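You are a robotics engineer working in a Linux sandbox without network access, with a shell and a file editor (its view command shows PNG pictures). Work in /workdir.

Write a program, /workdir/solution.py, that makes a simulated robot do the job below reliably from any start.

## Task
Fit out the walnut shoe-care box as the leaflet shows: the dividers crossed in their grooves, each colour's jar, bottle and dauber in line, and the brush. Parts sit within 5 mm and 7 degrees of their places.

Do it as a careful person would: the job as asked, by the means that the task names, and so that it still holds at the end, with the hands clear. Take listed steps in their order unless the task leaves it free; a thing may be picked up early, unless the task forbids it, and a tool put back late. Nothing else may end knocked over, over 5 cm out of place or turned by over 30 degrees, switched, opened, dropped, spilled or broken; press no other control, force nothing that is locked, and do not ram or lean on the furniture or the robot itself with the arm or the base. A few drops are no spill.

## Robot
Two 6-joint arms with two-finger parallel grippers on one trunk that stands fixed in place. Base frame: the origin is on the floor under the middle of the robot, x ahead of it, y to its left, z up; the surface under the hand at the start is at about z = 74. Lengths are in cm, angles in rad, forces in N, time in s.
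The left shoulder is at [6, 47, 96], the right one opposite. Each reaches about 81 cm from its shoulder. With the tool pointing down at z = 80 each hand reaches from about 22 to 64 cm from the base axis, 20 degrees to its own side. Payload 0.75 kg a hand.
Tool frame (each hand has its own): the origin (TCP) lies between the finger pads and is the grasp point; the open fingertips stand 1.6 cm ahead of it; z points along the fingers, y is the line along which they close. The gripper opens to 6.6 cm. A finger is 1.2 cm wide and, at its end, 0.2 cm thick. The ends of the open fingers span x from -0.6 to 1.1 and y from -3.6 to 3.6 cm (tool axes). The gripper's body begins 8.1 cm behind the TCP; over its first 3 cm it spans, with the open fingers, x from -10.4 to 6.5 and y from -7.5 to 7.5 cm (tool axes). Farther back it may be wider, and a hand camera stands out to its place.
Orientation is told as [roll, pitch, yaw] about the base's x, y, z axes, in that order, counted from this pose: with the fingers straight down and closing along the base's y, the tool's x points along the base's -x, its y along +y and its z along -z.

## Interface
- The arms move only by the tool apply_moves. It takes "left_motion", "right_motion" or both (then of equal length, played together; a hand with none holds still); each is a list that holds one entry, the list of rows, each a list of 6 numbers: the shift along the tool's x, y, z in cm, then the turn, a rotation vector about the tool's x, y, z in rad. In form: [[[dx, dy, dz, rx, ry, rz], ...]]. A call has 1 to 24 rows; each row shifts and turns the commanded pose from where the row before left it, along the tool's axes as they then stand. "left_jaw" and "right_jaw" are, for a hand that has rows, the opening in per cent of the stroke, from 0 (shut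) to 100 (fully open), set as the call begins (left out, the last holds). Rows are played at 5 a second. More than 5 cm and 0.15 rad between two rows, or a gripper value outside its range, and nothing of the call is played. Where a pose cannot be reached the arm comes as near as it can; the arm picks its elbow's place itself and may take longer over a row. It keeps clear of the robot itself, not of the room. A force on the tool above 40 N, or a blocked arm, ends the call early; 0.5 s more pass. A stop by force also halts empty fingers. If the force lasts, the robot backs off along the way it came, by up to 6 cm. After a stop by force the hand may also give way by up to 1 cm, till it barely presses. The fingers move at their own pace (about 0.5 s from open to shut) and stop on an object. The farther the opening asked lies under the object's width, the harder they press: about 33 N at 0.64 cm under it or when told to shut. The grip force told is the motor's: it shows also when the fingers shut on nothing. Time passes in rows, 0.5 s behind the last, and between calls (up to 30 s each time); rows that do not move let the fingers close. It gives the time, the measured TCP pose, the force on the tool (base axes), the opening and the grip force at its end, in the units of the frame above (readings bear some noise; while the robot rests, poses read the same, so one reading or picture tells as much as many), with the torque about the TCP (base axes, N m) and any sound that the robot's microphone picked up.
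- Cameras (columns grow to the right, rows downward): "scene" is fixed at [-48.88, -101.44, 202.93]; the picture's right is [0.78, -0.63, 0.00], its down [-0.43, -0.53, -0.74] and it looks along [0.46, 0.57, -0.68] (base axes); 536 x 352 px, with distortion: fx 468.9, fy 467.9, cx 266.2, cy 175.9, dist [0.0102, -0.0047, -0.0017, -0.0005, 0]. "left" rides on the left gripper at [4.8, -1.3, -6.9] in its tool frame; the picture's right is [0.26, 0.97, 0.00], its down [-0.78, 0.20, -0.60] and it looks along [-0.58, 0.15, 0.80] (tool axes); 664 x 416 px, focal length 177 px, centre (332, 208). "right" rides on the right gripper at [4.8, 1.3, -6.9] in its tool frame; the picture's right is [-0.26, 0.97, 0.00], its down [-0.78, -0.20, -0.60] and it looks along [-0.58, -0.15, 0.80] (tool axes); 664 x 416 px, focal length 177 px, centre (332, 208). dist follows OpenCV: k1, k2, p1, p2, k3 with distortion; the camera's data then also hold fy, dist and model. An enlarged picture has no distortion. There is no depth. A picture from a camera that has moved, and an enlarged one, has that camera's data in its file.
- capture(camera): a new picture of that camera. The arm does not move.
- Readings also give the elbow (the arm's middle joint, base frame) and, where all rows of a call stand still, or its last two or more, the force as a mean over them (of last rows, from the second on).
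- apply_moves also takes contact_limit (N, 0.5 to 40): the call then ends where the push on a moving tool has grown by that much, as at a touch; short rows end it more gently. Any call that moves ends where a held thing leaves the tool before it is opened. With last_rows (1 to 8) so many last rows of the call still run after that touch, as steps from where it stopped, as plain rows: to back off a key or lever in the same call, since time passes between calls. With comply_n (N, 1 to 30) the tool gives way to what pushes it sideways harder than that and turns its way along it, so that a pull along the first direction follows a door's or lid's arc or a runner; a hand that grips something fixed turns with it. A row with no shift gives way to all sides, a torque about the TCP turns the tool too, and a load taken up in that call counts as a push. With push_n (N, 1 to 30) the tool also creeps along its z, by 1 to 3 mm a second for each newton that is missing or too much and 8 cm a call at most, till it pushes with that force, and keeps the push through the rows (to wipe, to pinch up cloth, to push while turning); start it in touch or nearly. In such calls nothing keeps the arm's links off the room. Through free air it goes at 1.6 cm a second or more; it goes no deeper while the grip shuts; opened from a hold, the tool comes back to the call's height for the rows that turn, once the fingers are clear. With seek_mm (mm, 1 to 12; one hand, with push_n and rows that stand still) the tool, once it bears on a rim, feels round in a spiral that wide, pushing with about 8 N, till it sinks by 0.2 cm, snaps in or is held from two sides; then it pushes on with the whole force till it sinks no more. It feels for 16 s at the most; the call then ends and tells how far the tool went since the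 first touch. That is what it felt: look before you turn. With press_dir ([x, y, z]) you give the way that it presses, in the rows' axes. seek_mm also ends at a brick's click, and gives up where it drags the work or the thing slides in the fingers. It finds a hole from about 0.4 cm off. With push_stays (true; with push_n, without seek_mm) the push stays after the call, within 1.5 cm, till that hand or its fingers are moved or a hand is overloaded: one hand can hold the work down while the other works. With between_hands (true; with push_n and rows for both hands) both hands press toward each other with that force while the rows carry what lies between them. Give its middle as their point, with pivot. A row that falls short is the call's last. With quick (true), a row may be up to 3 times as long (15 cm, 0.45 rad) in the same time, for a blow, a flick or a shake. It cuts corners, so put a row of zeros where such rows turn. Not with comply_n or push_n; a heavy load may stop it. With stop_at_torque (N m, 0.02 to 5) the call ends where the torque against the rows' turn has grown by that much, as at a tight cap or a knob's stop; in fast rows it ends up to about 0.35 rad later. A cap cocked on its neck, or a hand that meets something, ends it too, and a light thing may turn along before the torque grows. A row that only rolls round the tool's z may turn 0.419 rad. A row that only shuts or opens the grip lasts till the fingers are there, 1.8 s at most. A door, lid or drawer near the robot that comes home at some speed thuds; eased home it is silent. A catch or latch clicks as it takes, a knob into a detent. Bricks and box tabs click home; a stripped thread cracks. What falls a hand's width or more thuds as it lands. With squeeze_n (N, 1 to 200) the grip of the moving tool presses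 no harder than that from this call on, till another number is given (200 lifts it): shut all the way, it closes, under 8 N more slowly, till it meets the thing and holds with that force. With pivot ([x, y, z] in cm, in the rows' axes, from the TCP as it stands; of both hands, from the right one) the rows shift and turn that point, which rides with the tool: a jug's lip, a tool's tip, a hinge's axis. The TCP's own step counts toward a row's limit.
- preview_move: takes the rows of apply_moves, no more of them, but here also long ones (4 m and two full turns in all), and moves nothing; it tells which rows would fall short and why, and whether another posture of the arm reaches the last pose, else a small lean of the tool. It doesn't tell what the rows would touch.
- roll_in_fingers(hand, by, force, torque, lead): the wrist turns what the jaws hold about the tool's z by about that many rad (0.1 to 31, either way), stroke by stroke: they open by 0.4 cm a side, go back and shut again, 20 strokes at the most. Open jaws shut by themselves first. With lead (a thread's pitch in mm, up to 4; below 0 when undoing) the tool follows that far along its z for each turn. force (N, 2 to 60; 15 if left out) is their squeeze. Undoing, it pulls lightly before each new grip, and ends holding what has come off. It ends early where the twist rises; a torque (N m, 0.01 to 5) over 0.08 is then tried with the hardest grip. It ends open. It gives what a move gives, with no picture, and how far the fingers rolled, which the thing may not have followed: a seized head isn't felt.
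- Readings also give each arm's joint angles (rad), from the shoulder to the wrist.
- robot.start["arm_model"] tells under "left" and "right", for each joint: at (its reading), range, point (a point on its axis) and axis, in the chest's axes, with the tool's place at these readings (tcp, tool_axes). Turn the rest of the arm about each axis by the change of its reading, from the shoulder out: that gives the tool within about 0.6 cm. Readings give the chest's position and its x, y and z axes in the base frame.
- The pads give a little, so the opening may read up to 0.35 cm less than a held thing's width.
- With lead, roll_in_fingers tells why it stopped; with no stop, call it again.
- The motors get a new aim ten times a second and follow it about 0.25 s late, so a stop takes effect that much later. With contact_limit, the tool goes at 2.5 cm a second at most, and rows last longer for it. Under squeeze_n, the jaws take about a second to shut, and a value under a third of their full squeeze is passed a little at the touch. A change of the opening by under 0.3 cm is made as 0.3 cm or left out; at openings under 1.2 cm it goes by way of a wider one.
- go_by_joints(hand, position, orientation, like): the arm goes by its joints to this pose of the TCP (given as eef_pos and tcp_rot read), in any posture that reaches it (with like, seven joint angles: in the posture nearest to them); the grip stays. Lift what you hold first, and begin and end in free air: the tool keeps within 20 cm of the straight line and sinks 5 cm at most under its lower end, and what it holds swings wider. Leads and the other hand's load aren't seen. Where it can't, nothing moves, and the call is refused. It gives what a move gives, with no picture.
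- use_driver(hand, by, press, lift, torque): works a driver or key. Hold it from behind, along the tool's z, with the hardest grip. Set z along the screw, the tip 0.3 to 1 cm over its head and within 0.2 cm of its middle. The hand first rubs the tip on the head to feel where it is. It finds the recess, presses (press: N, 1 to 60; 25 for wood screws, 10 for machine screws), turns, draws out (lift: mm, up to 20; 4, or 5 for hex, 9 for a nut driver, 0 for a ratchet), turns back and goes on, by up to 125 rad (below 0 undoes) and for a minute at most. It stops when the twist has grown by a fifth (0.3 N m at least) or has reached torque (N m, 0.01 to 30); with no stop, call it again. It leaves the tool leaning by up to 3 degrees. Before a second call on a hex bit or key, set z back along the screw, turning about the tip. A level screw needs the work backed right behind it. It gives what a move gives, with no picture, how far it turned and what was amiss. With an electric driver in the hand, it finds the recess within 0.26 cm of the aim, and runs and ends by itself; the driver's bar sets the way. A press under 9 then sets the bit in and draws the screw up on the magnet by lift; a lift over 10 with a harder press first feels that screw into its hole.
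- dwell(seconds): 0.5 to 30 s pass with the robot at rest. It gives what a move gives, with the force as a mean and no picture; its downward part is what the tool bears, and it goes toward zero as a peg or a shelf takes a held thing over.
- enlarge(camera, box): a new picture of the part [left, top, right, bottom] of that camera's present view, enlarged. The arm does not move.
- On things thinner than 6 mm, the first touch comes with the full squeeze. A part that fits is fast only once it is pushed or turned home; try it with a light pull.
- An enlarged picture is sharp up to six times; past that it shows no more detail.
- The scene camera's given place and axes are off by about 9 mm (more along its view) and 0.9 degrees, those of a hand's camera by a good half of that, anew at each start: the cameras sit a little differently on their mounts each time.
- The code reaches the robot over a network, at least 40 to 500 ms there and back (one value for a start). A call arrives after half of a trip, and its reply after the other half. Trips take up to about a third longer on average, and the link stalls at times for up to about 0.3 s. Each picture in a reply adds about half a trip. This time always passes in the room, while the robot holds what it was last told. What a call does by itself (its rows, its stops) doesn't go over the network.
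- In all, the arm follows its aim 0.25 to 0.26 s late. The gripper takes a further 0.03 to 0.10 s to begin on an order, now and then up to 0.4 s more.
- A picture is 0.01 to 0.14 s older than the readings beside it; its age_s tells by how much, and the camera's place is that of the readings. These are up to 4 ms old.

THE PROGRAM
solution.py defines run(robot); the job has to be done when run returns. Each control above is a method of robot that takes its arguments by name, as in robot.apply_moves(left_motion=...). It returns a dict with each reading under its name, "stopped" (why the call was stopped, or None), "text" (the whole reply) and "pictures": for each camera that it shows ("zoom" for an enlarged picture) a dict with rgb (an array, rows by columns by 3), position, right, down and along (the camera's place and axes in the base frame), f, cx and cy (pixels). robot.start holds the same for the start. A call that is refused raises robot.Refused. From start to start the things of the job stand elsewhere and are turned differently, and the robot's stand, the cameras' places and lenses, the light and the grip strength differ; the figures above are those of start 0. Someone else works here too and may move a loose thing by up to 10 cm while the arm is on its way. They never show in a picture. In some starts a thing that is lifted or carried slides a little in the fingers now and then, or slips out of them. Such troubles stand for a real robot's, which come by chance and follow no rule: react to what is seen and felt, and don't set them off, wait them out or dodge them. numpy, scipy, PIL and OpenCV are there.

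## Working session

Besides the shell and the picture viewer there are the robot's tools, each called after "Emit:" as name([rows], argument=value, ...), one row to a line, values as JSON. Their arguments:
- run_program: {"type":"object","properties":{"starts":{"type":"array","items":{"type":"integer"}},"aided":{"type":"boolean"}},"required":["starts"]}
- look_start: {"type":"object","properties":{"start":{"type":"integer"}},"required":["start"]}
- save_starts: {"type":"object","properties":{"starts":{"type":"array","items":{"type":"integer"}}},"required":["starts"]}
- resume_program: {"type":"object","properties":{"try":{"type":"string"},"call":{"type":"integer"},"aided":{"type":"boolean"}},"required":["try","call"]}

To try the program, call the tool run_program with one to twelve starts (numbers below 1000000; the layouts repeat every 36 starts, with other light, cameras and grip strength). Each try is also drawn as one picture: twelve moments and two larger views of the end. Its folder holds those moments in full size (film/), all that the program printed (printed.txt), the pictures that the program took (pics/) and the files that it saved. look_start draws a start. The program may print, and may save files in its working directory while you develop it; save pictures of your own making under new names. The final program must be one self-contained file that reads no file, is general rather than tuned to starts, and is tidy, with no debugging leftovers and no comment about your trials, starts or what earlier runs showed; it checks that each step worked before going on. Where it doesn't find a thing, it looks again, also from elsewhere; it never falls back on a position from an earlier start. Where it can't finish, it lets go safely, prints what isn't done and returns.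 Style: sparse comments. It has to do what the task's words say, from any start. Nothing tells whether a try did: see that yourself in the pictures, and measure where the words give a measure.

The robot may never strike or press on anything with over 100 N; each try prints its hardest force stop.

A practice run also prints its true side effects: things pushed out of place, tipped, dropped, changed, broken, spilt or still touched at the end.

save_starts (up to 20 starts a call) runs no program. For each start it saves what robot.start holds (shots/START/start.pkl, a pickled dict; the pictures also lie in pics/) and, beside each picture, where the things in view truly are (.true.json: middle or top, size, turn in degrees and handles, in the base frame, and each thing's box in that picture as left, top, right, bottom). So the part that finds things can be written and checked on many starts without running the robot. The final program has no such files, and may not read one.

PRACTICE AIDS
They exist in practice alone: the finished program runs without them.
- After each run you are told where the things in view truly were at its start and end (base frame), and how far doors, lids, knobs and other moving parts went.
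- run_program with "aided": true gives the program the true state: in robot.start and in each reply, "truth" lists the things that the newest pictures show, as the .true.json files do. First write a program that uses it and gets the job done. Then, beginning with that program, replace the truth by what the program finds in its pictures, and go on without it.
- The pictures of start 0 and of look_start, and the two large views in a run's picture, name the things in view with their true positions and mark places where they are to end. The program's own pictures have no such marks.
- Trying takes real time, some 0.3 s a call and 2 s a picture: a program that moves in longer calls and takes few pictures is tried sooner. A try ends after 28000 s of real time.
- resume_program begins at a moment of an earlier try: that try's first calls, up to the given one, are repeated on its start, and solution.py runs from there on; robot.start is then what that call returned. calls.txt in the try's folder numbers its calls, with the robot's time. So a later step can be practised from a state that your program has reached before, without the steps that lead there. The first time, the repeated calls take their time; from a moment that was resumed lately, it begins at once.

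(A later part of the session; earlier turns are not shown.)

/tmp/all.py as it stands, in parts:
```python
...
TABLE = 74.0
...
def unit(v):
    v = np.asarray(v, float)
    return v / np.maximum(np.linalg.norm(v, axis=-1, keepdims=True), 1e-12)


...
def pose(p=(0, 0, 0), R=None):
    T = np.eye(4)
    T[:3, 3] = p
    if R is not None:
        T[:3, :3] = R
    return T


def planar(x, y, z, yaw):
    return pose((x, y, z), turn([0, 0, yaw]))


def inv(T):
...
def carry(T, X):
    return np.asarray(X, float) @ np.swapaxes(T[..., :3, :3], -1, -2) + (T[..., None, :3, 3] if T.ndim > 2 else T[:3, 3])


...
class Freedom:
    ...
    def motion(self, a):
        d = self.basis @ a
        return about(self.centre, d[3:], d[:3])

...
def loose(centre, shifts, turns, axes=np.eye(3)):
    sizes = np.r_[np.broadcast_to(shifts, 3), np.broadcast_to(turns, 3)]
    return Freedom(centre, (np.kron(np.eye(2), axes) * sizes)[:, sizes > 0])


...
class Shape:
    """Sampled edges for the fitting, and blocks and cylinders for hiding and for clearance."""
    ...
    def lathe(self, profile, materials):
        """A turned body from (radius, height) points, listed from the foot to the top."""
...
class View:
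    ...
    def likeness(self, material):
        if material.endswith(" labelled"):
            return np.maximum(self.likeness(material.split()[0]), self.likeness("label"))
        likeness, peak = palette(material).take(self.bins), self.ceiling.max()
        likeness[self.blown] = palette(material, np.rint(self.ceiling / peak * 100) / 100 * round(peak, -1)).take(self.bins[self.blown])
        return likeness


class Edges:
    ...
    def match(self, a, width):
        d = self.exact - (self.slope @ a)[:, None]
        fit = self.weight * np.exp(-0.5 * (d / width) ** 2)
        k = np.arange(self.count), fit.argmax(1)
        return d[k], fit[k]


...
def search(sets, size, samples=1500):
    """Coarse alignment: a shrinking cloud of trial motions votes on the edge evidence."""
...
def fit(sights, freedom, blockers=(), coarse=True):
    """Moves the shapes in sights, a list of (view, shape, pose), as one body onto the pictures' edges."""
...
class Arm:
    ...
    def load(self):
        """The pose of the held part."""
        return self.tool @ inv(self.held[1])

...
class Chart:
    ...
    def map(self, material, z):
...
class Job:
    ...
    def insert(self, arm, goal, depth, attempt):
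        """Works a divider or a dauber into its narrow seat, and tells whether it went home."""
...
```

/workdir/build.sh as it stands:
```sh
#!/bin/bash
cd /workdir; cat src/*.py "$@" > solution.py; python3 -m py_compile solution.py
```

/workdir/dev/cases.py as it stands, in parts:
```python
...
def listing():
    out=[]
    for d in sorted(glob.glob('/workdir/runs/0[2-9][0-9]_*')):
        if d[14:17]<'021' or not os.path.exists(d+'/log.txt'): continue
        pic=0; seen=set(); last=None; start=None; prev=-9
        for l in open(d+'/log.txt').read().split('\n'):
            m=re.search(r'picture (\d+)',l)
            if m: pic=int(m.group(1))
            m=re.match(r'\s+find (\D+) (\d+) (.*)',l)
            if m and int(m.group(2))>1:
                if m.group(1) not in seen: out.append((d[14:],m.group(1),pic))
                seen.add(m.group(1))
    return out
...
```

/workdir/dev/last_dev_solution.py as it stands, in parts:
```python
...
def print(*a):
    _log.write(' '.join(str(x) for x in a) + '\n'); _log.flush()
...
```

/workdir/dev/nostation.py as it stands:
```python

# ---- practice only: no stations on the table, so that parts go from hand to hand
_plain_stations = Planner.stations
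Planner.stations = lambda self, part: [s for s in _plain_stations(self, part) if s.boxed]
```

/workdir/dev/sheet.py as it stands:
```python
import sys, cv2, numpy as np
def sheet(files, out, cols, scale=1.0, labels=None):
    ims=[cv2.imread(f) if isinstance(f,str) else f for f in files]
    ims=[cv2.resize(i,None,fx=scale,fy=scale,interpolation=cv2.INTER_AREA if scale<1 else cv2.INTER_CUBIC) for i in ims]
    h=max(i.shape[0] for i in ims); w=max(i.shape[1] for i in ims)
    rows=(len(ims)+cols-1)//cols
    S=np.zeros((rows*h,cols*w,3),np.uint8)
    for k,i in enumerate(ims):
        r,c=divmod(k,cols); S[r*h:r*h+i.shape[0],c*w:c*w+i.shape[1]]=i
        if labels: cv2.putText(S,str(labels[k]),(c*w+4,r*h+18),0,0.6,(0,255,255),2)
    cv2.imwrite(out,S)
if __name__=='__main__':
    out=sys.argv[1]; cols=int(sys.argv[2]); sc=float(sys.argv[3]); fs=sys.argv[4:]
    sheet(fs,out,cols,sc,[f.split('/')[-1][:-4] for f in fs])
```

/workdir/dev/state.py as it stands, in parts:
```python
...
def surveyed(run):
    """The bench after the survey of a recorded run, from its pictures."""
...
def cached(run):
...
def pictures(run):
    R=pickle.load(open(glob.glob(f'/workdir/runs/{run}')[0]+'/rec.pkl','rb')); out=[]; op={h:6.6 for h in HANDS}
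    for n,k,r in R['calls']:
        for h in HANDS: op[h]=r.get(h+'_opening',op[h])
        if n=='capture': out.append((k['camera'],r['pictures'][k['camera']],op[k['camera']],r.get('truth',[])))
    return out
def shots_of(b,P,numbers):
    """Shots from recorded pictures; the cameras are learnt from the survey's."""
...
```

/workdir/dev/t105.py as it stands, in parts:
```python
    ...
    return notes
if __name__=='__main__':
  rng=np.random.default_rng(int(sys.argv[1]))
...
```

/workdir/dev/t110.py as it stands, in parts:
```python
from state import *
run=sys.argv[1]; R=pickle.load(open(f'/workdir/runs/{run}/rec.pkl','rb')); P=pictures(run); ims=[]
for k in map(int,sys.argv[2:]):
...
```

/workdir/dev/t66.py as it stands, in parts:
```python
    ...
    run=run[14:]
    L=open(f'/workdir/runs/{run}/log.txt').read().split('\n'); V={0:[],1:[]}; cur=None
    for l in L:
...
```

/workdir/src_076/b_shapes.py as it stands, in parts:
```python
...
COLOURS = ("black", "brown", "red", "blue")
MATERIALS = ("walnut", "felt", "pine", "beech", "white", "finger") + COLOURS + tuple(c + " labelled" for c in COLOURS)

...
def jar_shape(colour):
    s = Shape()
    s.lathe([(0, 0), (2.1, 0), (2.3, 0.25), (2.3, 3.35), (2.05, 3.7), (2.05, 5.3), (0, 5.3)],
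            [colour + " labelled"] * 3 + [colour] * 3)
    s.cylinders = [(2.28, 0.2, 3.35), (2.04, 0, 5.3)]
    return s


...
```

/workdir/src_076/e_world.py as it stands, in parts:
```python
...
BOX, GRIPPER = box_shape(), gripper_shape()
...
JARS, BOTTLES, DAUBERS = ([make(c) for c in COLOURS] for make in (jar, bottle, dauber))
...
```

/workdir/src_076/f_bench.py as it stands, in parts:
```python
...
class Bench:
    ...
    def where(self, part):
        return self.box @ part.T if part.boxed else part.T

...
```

View /workdir/view/a.png

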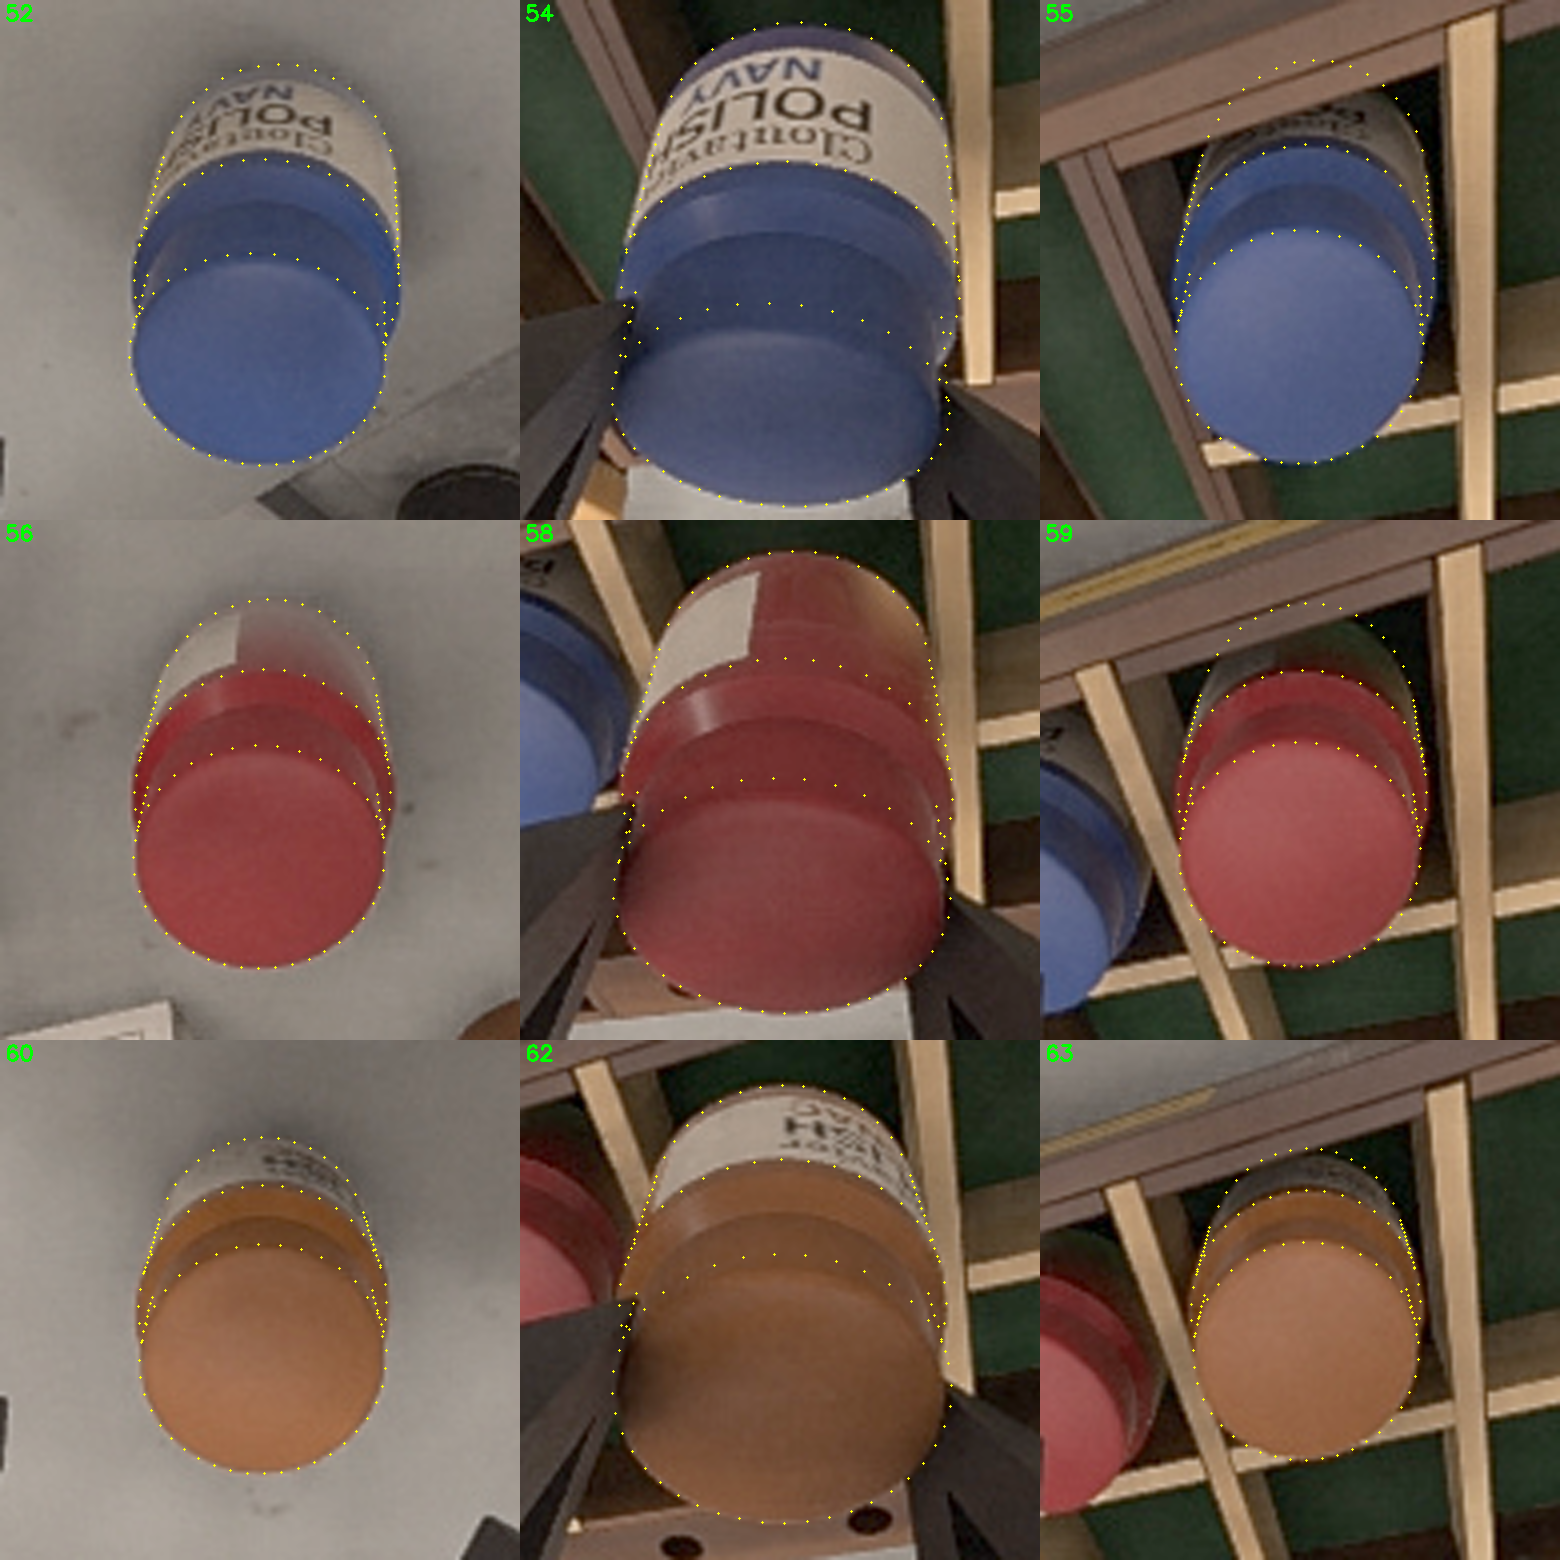

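```bash
cd /workdir && cat > dev/t111.py <<'E'
from state import *
import re
data=[]
for run in sys.argv[1:]:
    try: b=cached(run)
    except Exception as e: print(run,'skip',repr(e)); continue
    P=pictures(run); k=0; cur=None; want=[]
    for line in open(f'/workdir/runs/{run}/log.txt'):
        m=re.search(r'picture (\d+)',line)
        if m: k=int(m[1])
        m=re.match(r'  pick (\w+ \w+) ',line)
        if m: cur=m[1]
        if cur and cur.endswith('jar'):
            for key in ('confirm','held','placed'):
                if line.strip().startswith(key): want.append((k,key,cur))
        if line.strip().startswith('placed'): cur=None
    with contextlib.redirect_stdout(io.StringIO()): shots=shots_of(b,P,[w[0] for w in want])
    for (k,key,name),shot in zip(want,shots):
        tr=[t for t in P[k-1][3] if t['name']==name.replace(' ',' polish ')]
        box=[t for t in P[k-1][3] if 'box' in t['name']]
        if not tr or tr[0]['tilt']>1: continue
        kind=next(q for q in JARS if q.name==name); T=pose(np.array(tr[0]['centre'])-(0,0,2.62))
        blockers=[]
        if key!='confirm' and box:
            B=planar(*box[0]['centre'][:2],TABLE,np.radians(box[0]['yaw']+90))
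            f=fit([(shot,BOX,B)],loose(B[:3,3],(.7,.7,.7),(.03,.03,.03)),[(kind.shape,T)])
            if f.score<.4: continue
            shot.camera=inv(f.motion)@shot.camera; blockers=[(BOX,B)]
        f=fit([(shot,kind.shape,T)],loose(carry(T,kind.middle),(.6,.6,.6) if key=='confirm' else (.25,.25,.25),(.03,.03,0)),blockers)
        if f.score>.38: data.append((run,k,key,name,f.motion@T,T,shot.camera,[x[1] for x in blockers],f.score))
    print(run,len(want),len(data),flush=True)
pickle.dump(data,open('/workdir/dev/jars.pkl','wb'))
for key in ('confirm','held','placed'):
    D=[d for d in data if d[2]==key]
    X=[]
    for d in D:
        e=unit((d[6][:3,3]-d[4][:3,3])*(1,1,0)); X.append((d[4][:3,2]@e,(carry(d[4],(0,0,2.62))-carry(d[5],(0,0,2.62)))@e,(d[4][:3,3]-d[5][:3,3])@e,d[4][2,3]-d[5][2,3],d[8]))
    print(key,len(D),np.mean(X,0),np.std(X,0))
E
cd dev && sed -n '/^class Shot/,/^class [A-Z]/p' ../src/e_world.py | head -60; time python3 t111.py 071_start2456 071_start2461 071_start2471 071_start2481 061_start2426 061_start2430 062_start2434 062_start2436 063_start2437 063_start2438 066_start2443 066_start2444 066_start2445
```

```text
class Shot(View):
    """A hand camera's picture, colour-balanced; its pose follows the arm's calibration."""

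    def __init__(self, arm, picture, angles, opening):
        super().__init__(picture, arm.camera(angles), finger_hulls(arm, angles, opening))
        colour = self.table_colour(arm.cast, 0.07)
        if colour is not None:
            arm.level = 0.3 * arm.level + 0.7 * colour.mean()
        self.balance(arm.level * arm.cast * TABLE_COLOUR / TABLE_COLOUR.mean())
        self.arm, self.angles = arm, angles
        self.refresh()

    def refresh(self):
        self.camera, self.tool = self.arm.camera(self.angles), self.arm.true_pose(self.angles)


def learn_camera(arm, takes):
    """Finds the camera's colour cast, and its place beside the fingers, from (picture, angles, opening)."""
    mount = arm.mount
    views = [View(picture, arm.camera(angles), finger_hulls(arm, angles, opening)) for picture, angles, opening in takes]
    colours = [c for c in (view.table_colour(1, 0.3) for view in views) if c is not None] or [TABLE_COLOUR]
    arm.cast = np.median([c / c.mean() for c in colours], 0) * TABLE_COLOUR.mean() / TABLE_COLOUR
    arm.level = np.median([c.mean() for c in colours])
    sights = []
    for picture, _, opening in takes[:5]:
        view = View(picture, mount)
        view.balance(arm.level * arm.cast * TABLE_COLOUR / TABLE_COLOUR.mean())
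        sights += [(view, finger_shape(side, opening), np.eye(4)) for side in (1, -1)]
    tips = np.array([PAD, 0, TIP])
    found = max((fit(sights, loose(tips, (0.4, 0.4, 0.8), 0.009, mount[:3, :3])) for _ in range(3)), key=lambda f: f.score)
    arm.mount = shifted(mount, tips - carry(found.motion, tips)) if found.score > 0.4 else mount


class Calibration:
071_start2456 12 12
071_start2461 12 24
071_start2471 13 35
071_start2481 15 47
061_start2426 0 47
061_start2430 0 47
062_start2434 0 47
062_start2436 0 47
063_start2437 0 47
063_start2438 0 47
066_start2443 0 47
066_start2444 0 47
066_start2445 0 47
confirm 18 [-0.009 -0.029 -0.006 -0.087  0.494] [0.022 0.317 0.332 0.083 0.037]
held 14 [ 0.006  0.1    0.083 -0.059  0.469] [0.029 0.067 0.078 0.075 0.037]
placed 15 [-0.027  0.09   0.161  0.002  0.521] [0.019 0.064 0.088 0.045 0.053]
real	2m36.403s
user	3m21.509s
sys	0m0.456s
```

```bash
cd /workdir && for d in runs/0[45]*; do [ -f $d/rec.pkl ] && echo $(basename $d) $(grep -c "placed .* jar" $d/log.txt) $(grep -c "^  confirm" $d/log.txt); done | awk '$2>0' | tail -24 | tr '\n' ';'; nproc
cat > dev/t112.py <<'E'
from state import *
from scipy.optimize import minimize
import multiprocessing as mp
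cv2.setNumThreads(1)
data=pickle.load(open('/workdir/dev/jars.pkl','rb')); S=[]
for run in sorted({d[0] for d in data}):
    b=cached(run); P=pictures(run); D=[d for d in data if d[0]==run]
    with contextlib.redirect_stdout(io.StringIO()): shots=shots_of(b,P,[d[1] for d in D])
    for d,s in zip(D,shots):
        s.camera=d[6]; S.append((d,s))
        for m in (d[3].split()[0],d[3].split()[0]+' labelled'): s.likeness(m)
def shape(c,p):
    rf,zf,rb,z1,rl,z2,z3,r4,z4=p
    s=Shape()
    if z4-z3<0.02: s.lathe([(0,0),(rf,0),(rb,zf),(rb,z1),(rl,z2),(rl,z4),(0,z4)],[c+' labelled']*3+[c]*3)
    else: s.lathe([(0,0),(rf,0),(rb,zf),(rb,z1),(rl,z2),(rl,z3),(r4,z4),(0,z4)],[c+' labelled']*3+[c]*4)
    s.cylinders=[(rb-.02,zf-.05,z1),(rl-.01,0,z3),(r4-.01,0,z4)]
    return s
def one(a):
    i,p,coarse=a; d,s=S[i]; sh=shape(d[3].split()[0],p); key=d[2]
    T=d[4] if key=='confirm' else pose(carry(d[4],(0,0,2.62))-(0,0,2.62))
    f=fit([(s,sh,T)],loose(carry(T,(0,0,2.62)),(.25,.25,.25),(.04,.04,0)),[(BOX,B) for B in d[7]],coarse)
    U=f.motion@T; e=unit((s.eye-U[:3,3])*(1,1,0))
    return U[:3,2]@e,(carry(U,(0,0,2.62))-carry(d[5],(0,0,2.62)))@e,(U[:3,3]-d[5][:3,3])@e,U[2,3]-d[5][2,3],f.score
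def report(p):
    X=np.array(pool.map(one,[(i,p,True) for i in range(len(S))])); K=np.array([d[2] for d,_ in S])
    print(np.round(p,2))
    for key in ('confirm','held','placed'): print('  ',key,X[K==key].mean(0),X[K==key].std(0),flush=True)
pool=mp.Pool(4)
if __name__=='__main__':
    report([2.1,.25,2.3,3.35,2.05,3.7,5.3,2.05,5.3])
    for arg in sys.argv[1:]: report(eval(arg))
    if len(sys.argv)==1:
        p=np.array([2.1,.25,2.3,3.35,2.05,3.7,5.1,1.9,5.3])
        cost=lambda p:np.mean([r[-1] for r in pool.map(one,[(i,p,False) for i in range(len(S))])])
        best=cost(p)
        for step in (.1,.1,.05,.05):
            for j in (6,7,8,4,3,5,0,1):
                for sg in (1,-1):
                    q=p.copy(); q[j]+=sg*step
                    if q[8]-q[6]<.03 or q[7]>=q[4] or q[0]>=q[2] or q[1]<.06: continue
                    c=cost(q)
                    if c>best+.001: p,best=q,c; break
            print(step,p,best,flush=True)
        report(p)
E
cd dev; time OMP_NUM_THREADS=1 timeout 550 python3 t112.py
```

```text
044_start2222 4 0;044_start2223 4 0;044_start2224 4 0;044_start2225 4 0;044_start2226 4 0;044_start2227 4 0;044_start2228 4 0;044_start2229 5 0;044_start2230 4 0;044_start2231 4 0;044_start2232 4 0;048_start2340 4 0;048_start2341 4 0;048_start2342 4 0;048_start2343 4 0;048_start2344 4 0;048_start2345 4 0;048_start2346 4 0;048_start2347 4 0;048_start2348 4 0;048_start2349 4 0;048_start2350 5 0;048_start2351 4 0;051_start3119 4 0;2
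[2.1  0.25 2.3  3.35 2.05 3.7  5.3  2.05 5.3 ]
   confirm [-0.003 -0.032 -0.025 -0.077  0.499] [0.047 0.326 0.374 0.098 0.041]
   held [ 0.011  0.107  0.079 -0.057  0.472] [0.031 0.072 0.087 0.081 0.038]
   placed [-0.028  0.095  0.169  0.004  0.526] [0.033 0.069 0.131 0.045 0.052]
0.1 [2.1  0.35 2.3  3.45 2.05 3.7  5.2  2.   5.3 ] 0.5252498390328115
0.1 [2.   0.45 2.3  3.45 2.05 3.7  5.2  2.   5.3 ] 0.5306991242228433
0.05 [2.   0.45 2.3  3.45 2.05 3.7  5.2  2.   5.3 ] 0.5306991242228433
0.05 [2.   0.45 2.3  3.45 2.05 3.7  5.2  2.   5.3 ] 0.5306991242228433
[2.   0.45 2.3  3.45 2.05 3.7  5.2  2.   5.3 ]
   confirm [ 0.014 -0.002 -0.039  0.017  0.524] [0.047 0.317 0.358 0.107 0.04 ]
   held [0.003 0.192 0.185 0.002 0.511] [0.035 0.073 0.104 0.087 0.054]
   placed [-0.023  0.158  0.217  0.126  0.564] [0.017 0.065 0.08  0.03  0.055]
real	0m35.135s
user	0m59.131s
sys	0m0.569s
```

```bash
cd /workdir && python3 - <<'E'
import json
t=json.load(open('shots/2461/pics/000_scene.true.json'))
print([x for x in (t if isinstance(t,list) else t.get('things',t)) if 'jar' in x['name']][:1])
E
cd dev; time python3 t111.py 071_start2456 071_start2461 071_start2471 071_start2481 048_start2340 048_start2341 048_start2342 048_start2343 048_start2344 048_start2345 048_start2346 048_start2347 048_start2348 048_start2349 048_start2350 048_start2351 2>&1 | tail -8
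```

```text
[{'name': 'black polish jar', 'centre': [64.8, 17.7, 76.6], 'size': [4.7, 4.7, 5.3], 'yaw': -153.0, 'tilt': 0, 'foot_top_z': [74.0, 79.3], 'box': [308, 126, 319, 142]}]
048_start2347 8 97
048_start2348 8 104
048_start2349 8 110
048_start2350 10 118
048_start2351 8 126
confirm 18 [-0.002 -0.018 -0.012 -0.077  0.493] [0.024 0.313 0.334 0.083 0.036]
held 44 [ 0.014  0.097  0.06  -0.042  0.469] [0.029 0.079 0.089 0.121 0.053]
placed 64 [-0.025  0.098  0.163  0.031  0.5  ] [0.018 0.068 0.074 0.059 0.053]
real	2m41.862s
user	3m40.772s
sys	0m0.424s
```

```bash
cd /workdir/dev; time OMP_NUM_THREADS=1 timeout 550 python3 t112.py "[2.05,.45,2.34,3.45,2.09,3.7,5.2,2.03,5.3]" "[2.1,.3,2.34,3.4,2.1,3.7,5.15,2.0,5.3]" "[2.1,.3,2.35,3.4,2.1,3.7,5.3,2.1,5.3]" "[2.1,.3,2.35,3.45,2.12,3.7,5.15,2.0,5.3]" "[2.15,.3,2.35,3.35,2.1,3.6,5.2,2.0,5.3]" "[2.1,.4,2.36,3.5,2.1,3.75,5.25,2.04,5.35]"
```

```text
[2.1  0.25 2.3  3.35 2.05 3.7  5.3  2.05 5.3 ]
   confirm [ 0.006 -0.035 -0.05  -0.075  0.5  ] [0.054 0.327 0.382 0.094 0.041]
   held [ 0.018  0.098  0.05  -0.042  0.472] [0.031 0.084 0.104 0.136 0.054]
   placed [-0.028  0.117  0.19   0.045  0.505] [0.026 0.093 0.11  0.084 0.052]
[2.05 0.45 2.34 3.45 2.09 3.7  5.2  2.03 5.3 ]
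   confirm [ 0.032 -0.111 -0.195 -0.119  0.534] [0.043 0.309 0.325 0.112 0.046]
   held [ 0.015  0.091  0.052 -0.071  0.533] [0.034 0.102 0.135 0.161 0.069]
   placed [-0.015  0.06   0.099 -0.01   0.544] [0.018 0.082 0.096 0.064 0.053]
[2.1  0.3  2.34 3.4  2.1  3.7  5.15 2.   5.3 ]
   confirm [ 0.023 -0.109 -0.168 -0.093  0.493] [0.054 0.329 0.378 0.11  0.044]
   held [ 0.017  0.064  0.019 -0.036  0.489] [0.037 0.085 0.12  0.146 0.062]
   placed [-0.034  0.073  0.161  0.015  0.516] [0.025 0.083 0.104 0.074 0.052]
[2.1  0.3  2.35 3.4  2.1  3.7  5.3  2.1  5.3 ]
   confirm [ 0.007 -0.144 -0.161 -0.246  0.505] [0.059 0.31  0.378 0.109 0.038]
   held [ 0.013  0.016 -0.019 -0.131  0.49 ] [0.035 0.079 0.109 0.134 0.056]
   placed [-0.04   0.032  0.136 -0.133  0.521] [0.02  0.086 0.096 0.081 0.052]
[2.1  0.3  2.35 3.45 2.12 3.7  5.15 2.   5.3 ]
   confirm [ 0.023 -0.138 -0.198 -0.136  0.484] [0.052 0.297 0.353 0.135 0.044]
   held [ 0.022  0.049 -0.008 -0.047  0.483] [0.04  0.086 0.122 0.146 0.061]
   placed [-0.042  0.071  0.182 -0.012  0.506] [0.037 0.092 0.152 0.086 0.053]
[2.15 0.3  2.35 3.35 2.1  3.6  5.2  2.   5.3 ]
   confirm [ 0.006 -0.14  -0.157 -0.148  0.51 ] [0.06  0.318 0.405 0.113 0.045]
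   held [ 0.008  0.04   0.018 -0.047  0.494] [0.038 0.076 0.105 0.122 0.061]
   placed [-0.042  0.044  0.153 -0.035  0.526] [0.023 0.072 0.078 0.076 0.051]
[2.1  0.4  2.36 3.5  2.1  3.75 5.25 2.04 5.35]
   confirm [ 0.048 -0.19  -0.317 -0.222  0.536] [0.054 0.319 0.365 0.113 0.047]
   held [ 0.02   0.031 -0.02  -0.151  0.537] [0.033 0.088 0.114 0.148 0.07 ]
   placed [-0.011  0.019  0.049 -0.113  0.546] [0.023 0.088 0.081 0.075 0.053]
real	0m50.529s
user	1m9.665s
sys	0m0.945s
```

```bash
cd /workdir/dev; cat > t113.py <<'E'
from t112 import *
K=np.array([d[2] for d,_ in S])
def cost(p):
    X=np.array(pool.map(one,[(i,p,False) for i in range(len(S))]))
    c=X[:,4].mean()
    for key in ('held','placed'):
        Y=X[K==key]; m=Y.mean(0)
        c-=2.0*((Y[:,2]**2).mean()+m[1]**2+0.5*m[3]**2+9*m[0]**2)
    return c
p=np.array([2.1,.4,2.35,3.5,2.1,3.75,5.2,2.04,5.3]); best=cost(p); print(best)
for step in (1,1,1,.5,.5):
    for j,unit_ in ((6,.1),(7,.06),(4,.04),(2,.04),(3,.1),(5,.1),(0,.1),(1,.1),(8,.05)):
        for sg in (1,-1):
            q=p.copy(); q[j]+=sg*step*unit_
            if q[8]-q[6]<.03 or q[7]>=q[4] or q[0]>=q[2] or q[1]<.06: continue
            c=cost(q)
            if c>best+.001: p,best=q,c; break
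    print(step,p,best,flush=True)
report(p)
E
time OMP_NUM_THREADS=1 timeout 570 python3 t113.py
```

```text
0.4628297298516301
1 [2.2  0.4  2.35 3.5  2.1  3.85 5.2  2.04 5.3 ] 0.4709969026525242
1 [2.2  0.3  2.35 3.4  2.1  3.85 5.2  2.04 5.3 ] 0.48432033819608733
1 [2.1  0.3  2.35 3.4  2.1  3.85 5.2  2.04 5.3 ] 0.48574701785338953
0.5 [2.1  0.35 2.37 3.4  2.1  3.9  5.2  2.04 5.3 ] 0.5009609299893437
0.5 [2.1  0.35 2.37 3.4  2.1  3.9  5.2  2.04 5.3 ] 0.5009609299893437
[2.1  0.35 2.37 3.4  2.1  3.9  5.2  2.04 5.3 ]
   confirm [ 0.042 -0.241 -0.352 -0.211  0.554] [0.061 0.293 0.385 0.115 0.041]
   held [ 0.005 -0.006 -0.018 -0.113  0.553] [0.014 0.092 0.099 0.125 0.078]
   placed [ 0.002  0.009  0.003 -0.06   0.535] [0.022 0.081 0.102 0.086 0.064]
real	2m12.163s
user	3m48.690s
sys	0m1.072s
```

```bash
cd /workdir/dev; OMP_NUM_THREADS=1 timeout 550 python3 t112.py "[2.1,.35,2.35,3.4,2.09,3.9,5.2,2.03,5.3]" "[2.1,.35,2.36,3.4,2.1,3.9,5.2,2.04,5.3]" "[2.1,.35,2.35,3.4,2.08,3.9,5.2,2.02,5.3]" | tail -12; cat > /tmp/g.py <<'E'
import sys; sys.path.insert(0,'/workdir/dev')
from lib import *
k=JARS[0]; print(len(k.grips.poses),len(k.spare.poses),(k.grips.past<.6).sum(),np.degrees(np.arcsin(k.grips.poses[:,0,2])).round())
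E
python3 /tmp/g.py; cat t108.py | head -30
```

```text
[2.1  0.35 2.35 3.4  2.09 3.9  5.2  2.03 5.3 ]
   confirm [ 0.029 -0.18  -0.257 -0.165  0.548] [0.053 0.302 0.38  0.109 0.042]
   held [ 0.004  0.041  0.03  -0.072  0.551] [0.013 0.078 0.076 0.122 0.077]
   placed [-0.001  0.052  0.055 -0.009  0.535] [0.018 0.08  0.091 0.077 0.063]
[2.1  0.35 2.36 3.4  2.1  3.9  5.2  2.04 5.3 ]
   confirm [ 0.026 -0.21  -0.279 -0.213  0.545] [0.045 0.279 0.318 0.113 0.038]
   held [ 0.006  0.01  -0.005 -0.101  0.55 ] [0.015 0.093 0.105 0.12  0.072]
   placed [ 0.002  0.025  0.019 -0.046  0.532] [0.024 0.084 0.115 0.081 0.065]
[2.1  0.35 2.35 3.4  2.08 3.9  5.2  2.02 5.3 ]
   confirm [ 0.038 -0.18  -0.28  -0.134  0.554] [0.059 0.301 0.394 0.115 0.041]
   held [ 0.006  0.036  0.02  -0.072  0.549] [0.014 0.087 0.092 0.124 0.075]
   placed [0.001 0.051 0.049 0.004 0.541] [0.018 0.086 0.1   0.07  0.066]
32 10 9 [-64. -60. -56. -52. -48. -44. -40. -32. -24. -16.  -8.   0.   8.  16.  24.  32.  40.  44.  48.  52.  56.  60.  64.  46.  48.  50.  52.  54.  56.  58.  60.  62.]
from t105 import *
if sys.argv[2]=='none': exec(open('nostation.py').read())
for k,run in sorted(layouts().items())[int(sys.argv[1])::2]:
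    print(k,run,simulate(cached(run)),flush=True)
```

```bash
cd /workdir && python3 - <<'E'
p='src/b_shapes.py'; s=open(p).read()
old='''    s.lathe([(0, 0), (2.1, 0), (2.3, 0.25), (2.3, 3.35), (2.05, 3.7), (2.05, 5.3), (0, 5.3)],
            [colour + " labelled"] * 3 + [colour] * 3)'''
new='''    s.lathe([(0, 0), (2.1, 0), (2.35, 0.35), (2.35, 3.4), (2.09, 3.9), (2.09, 5.2), (2.03, 5.3), (0, 5.3)],
            [colour + " labelled"] * 3 + [colour] * 4)'''
assert old in s
open(p,'w').write(s.replace(old,new))
E
cat > dev/t114.py <<'E'
from state import *
import re
for run in sys.argv[1:]:
    R=pickle.load(open(f'/workdir/runs/{run}/rec.pkl','rb'))
    old={}
    for l in open(f'/workdir/runs/{run}/log.txt'):
        m=re.match(r'\s+find (\w+ jar) \d+ ([\d.]+)',l)
        if m: old.setdefault(m[1],float(m[2]))
    b=surveyed(run); tr={t['name']:t for t in R['start']['truth']}
    for c in R['calls'][:60]:
        for t in c[2].get('truth',[]): tr.setdefault(t['name'],t)
    print(run,[(p.kind.name[:3],old.get(p.kind.name),None if p.T is None else round(float(np.linalg.norm(b.where(p)[:2,3]-tr[p.kind.name.replace(' ',' polish ')]['centre'][:2])),1)) for p in b.parts if p.kind in JARS],flush=True)
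E
grep -n "def find" -A28 src/f_bench.py | sed -n 1,80p; cd dev; timeout 560 python3 t114.py 071_start2456 071_start2461 071_start2471 071_start2481 048_start2340 048_start2341 048_start2342 048_start2343 048_start2344 048_start2345 048_start2346 048_start2347 048_start2348 048_start2349 048_start2350 048_start2351
```

```text
201:    def find_box(self, shots):
202-        chart = Chart(shots, (10, -46), (86, 44), 0.6)
203-        self.calibration.put_box(chart.peaks(BOX_PROBES, np.eye(4), np.radians(np.arange(0, 360, 8)), 1)[0][1])
204-        rough, guesses = self.box, []
205-        shots = sorted(shots, key=lambda s: -self.box_share(s) / np.linalg.norm(s.eye - rough[:3, 3]) ** 0.5)
206-        for flip, along in itertools.product((np.eye(4), HALF_TURN), (-3, 3)):
207-            T = rough @ pose((0, along, 0)) @ flip
208-            fits = [fit([(s, BOX, T)], loose(rough[:3, 3], (1.5, 2, 1), (0.03, 0.03, 0.08))) for s in shots[:3]]
209-            guesses.append((np.mean([f.score for f in fits]), max(fits, key=lambda f: f.score).motion @ T))
210-        self.calibration.put_box(max(guesses, key=lambda guess: guess[0])[1], 1.5)
211-        return sum(self.see_box(s)[0] is not None for s in shots if self.box_share(s) > 0.3) > 1
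212-
213-    def plain(self, part, T, shot):
214-        """The share of a part at T that a picture would show."""
215-        size = part.kind.size
216-        X = carry(T, grid(*[(-a / 2.5, a / 2.5) for a in size[:2]], size[2] * np.array([0.4, 1])))
217-        seen = shot.sees(X)
218-        for shape, where in self.blockers(shot, part):
219-            seen &= ~shape.hides(carry(inv(where), X), carry(inv(where), shot.eye))
220-        return seen.mean()
221-
222-    def measure(self, part, T, shots, shift=0.4, tilt=0.0):
223-        """Fits a part, near T, to the pictures that show it best."""
224-        kind = part.kind
225-        worth = [self.plain(part, T, shot) ** 2 / np.linalg.norm(shot.eye - T[:3, 3]) for shot in shots]
226-        best = [shots[k] for n, k in enumerate(np.argsort(worth)[:-5:-1]) if n == 0 or worth[k] > 0.005]
227-        upright = T[2, 2] > 0.99
228-        turns = (tilt * (not (kind.flat and upright and tilt < 0.1)), tilt, 0 if kind.round and upright else shift / 8 + tilt)
229-        freedom = loose(carry(T, kind.middle), (shift, shift, 0.12 + 4 * tilt), turns, turn([0, 0, heading(T[:3, 0])]))
--
264:    def find(self, part, chart, demand=0.0, fading=0.0):
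265-        """Looks for a part all over a chart. With fading, a sighting counts for less the farther it is from the last."""
266-        kind, guesses = part.kind, []
267-        rests = kind.rests[:1] if part.home is None else kind.rests
268-        beyond = (np.abs(carry(inv(self.box), chart.floor)[..., :2]) - (7.6, 15.05)).max(-1)
269-        for rest in rests:
270-            allowed = beyond < kind.size.max() / 4 if rest.boxed else beyond > 0
271-            peaks = chart.peaks(rest.probes, rest.T, rest.yaws, 2 if rest.tilt else 14 if kind is SHORT else 5, allowed)
272-            guesses += [(likely - rest.tilt - part.doubt(T, fading), rest, T) for likely, T in peaks if likely > 0.3 and not self.crowded(part, T)]
273-        guesses = sorted(guesses, key=lambda guess: -guess[0])[:3 + len(rests) // 2]
274-        found = [self.sighting(part, T, chart, rest.probes, 0.4 + 2 * rest.tilt, rest.tilt) for _, rest, T in guesses]
275-        if not found:
276-            return False
277-        rating, T = max(found, key=lambda sighting: sighting[0] - part.doubt(sighting[1], fading))
278-        if len(rests) > 1 and kind.round and rating < kind.sure + 0.3:
279-            head = kind.size[2] - 1.2
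280-            for tilt, azimuth in grid((0.45, 0.9, 1.35), np.arange(10) * np.pi / 5):
281-                askew = pose(carry(T, head * UP), turn([0, 0, azimuth]) @ turn([0, tilt, 0])) @ pose(-head * UP)
282-                found.append(self.sighting(part, askew, chart, kind.bulk, 0.9, 0.2))
283-        rating, T = max(((rating - part.doubt(T, fading), T) for rating, T in found), key=lambda sighting: sighting[0])
284-        print("   find", kind.name, len(rests), round(rating, 2), 0, np.r_[carry(T, kind.middle), T[2, :3]].round(2))  # dbg
285-        if rating > kind.sure + demand:
286-            self.put(part, T)
287-            self.review_racks(part)
288-        elif not fading:
289-            part.last = carry(T, kind.middle)
290-        return part.T is not None
291-
292-    def locate(self, part):
071_start2456 [('bla', 1.62, 0.5), ('bro', 1.85, 0.3), ('red', 1.66, 0.6), ('blu', 1.81, 0.6)]
071_start2461 [('bla', 1.75, 0.7), ('bro', 1.78, 0.6), ('red', 1.77, 0.6), ('blu', 1.87, 0.7)]
071_start2471 [('bla', 1.6, 0.4), ('bro', 1.69, 0.4), ('red', 1.7, 0.4), ('blu', 1.71, 0.4)]
071_start2481 [('bla', 1.69, 0.7), ('bro', 1.77, 0.7), ('red', 1.57, 0.7), ('blu', 1.81, 0.6)]
048_start2340 [('bla', 1.65, 0.3), ('bro', 1.72, 0.2), ('red', 1.64, 0.3), ('blu', 1.81, 0.2)]
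048_start2341 [('bla', 1.58, 0.4), ('bro', 1.66, 0.4), ('red', 1.65, 0.4), ('blu', 1.81, 0.4)]
048_start2342 [('bla', 1.68, 0.2), ('bro', 1.66, 0.2), ('red', 1.6, 0.3), ('blu', 1.77, 0.1)]
048_start2343 [('bla', 1.75, 0.1), ('bro', 1.85, 0.2), ('red', 1.72, 0.1), ('blu', 1.76, 0.1)]
048_start2344 [('bla', 1.64, 0.6), ('bro', 1.78, 0.6), ('red', 1.63, 0.7), ('blu', 1.82, 0.7)]
048_start2345 [('bla', 1.71, 0.6), ('bro', 1.68, 0.7), ('red', 1.68, 0.7), ('blu', 1.78, 0.6)]
048_start2346 [('bla', 1.62, 0.1), ('bro', 1.72, 0.1), ('red', 1.74, 0.2), ('blu', 1.69, 0.2)]
048_start2347 [('bla', 1.75, 0.1), ('bro', 1.76, 0.1), ('red', 1.71, 0.1), ('blu', 1.86, 0.1)]
048_start2348 [('bla', 1.68, 0.5), ('bro', 1.81, 0.3), ('red', 1.61, 0.5), ('blu', 1.79, 0.5)]
048_start2349 [('bla', 1.66, 1.0), ('bro', 1.73, 1.0), ('red', 1.7, 1.0), ('blu', 1.78, 0.9)]
048_start2350 [('bla', 1.8, 0.7), ('bro', 1.78, 0.8), ('red', 1.71, 0.8), ('blu', 1.82, 1.0)]
048_start2351 [('bla', 1.73, 0.8), ('bro', 1.72, 0.7), ('red', 1.77, 0.8), ('blu', 1.83, 0.7)]
```

```bash
cd /workdir && ./build.sh dev/hook.py dev/main_exp.py && tail -9 solution.py
```

```text
Shot.__init__ = _numbered
def run(robot):
    np.set_printoptions(suppress=True, linewidth=200)
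    robot = Recorder(robot)
    try:
        Job(robot).run()
    except Exception:
        print(traceback.format_exc())
    robot.save()
```

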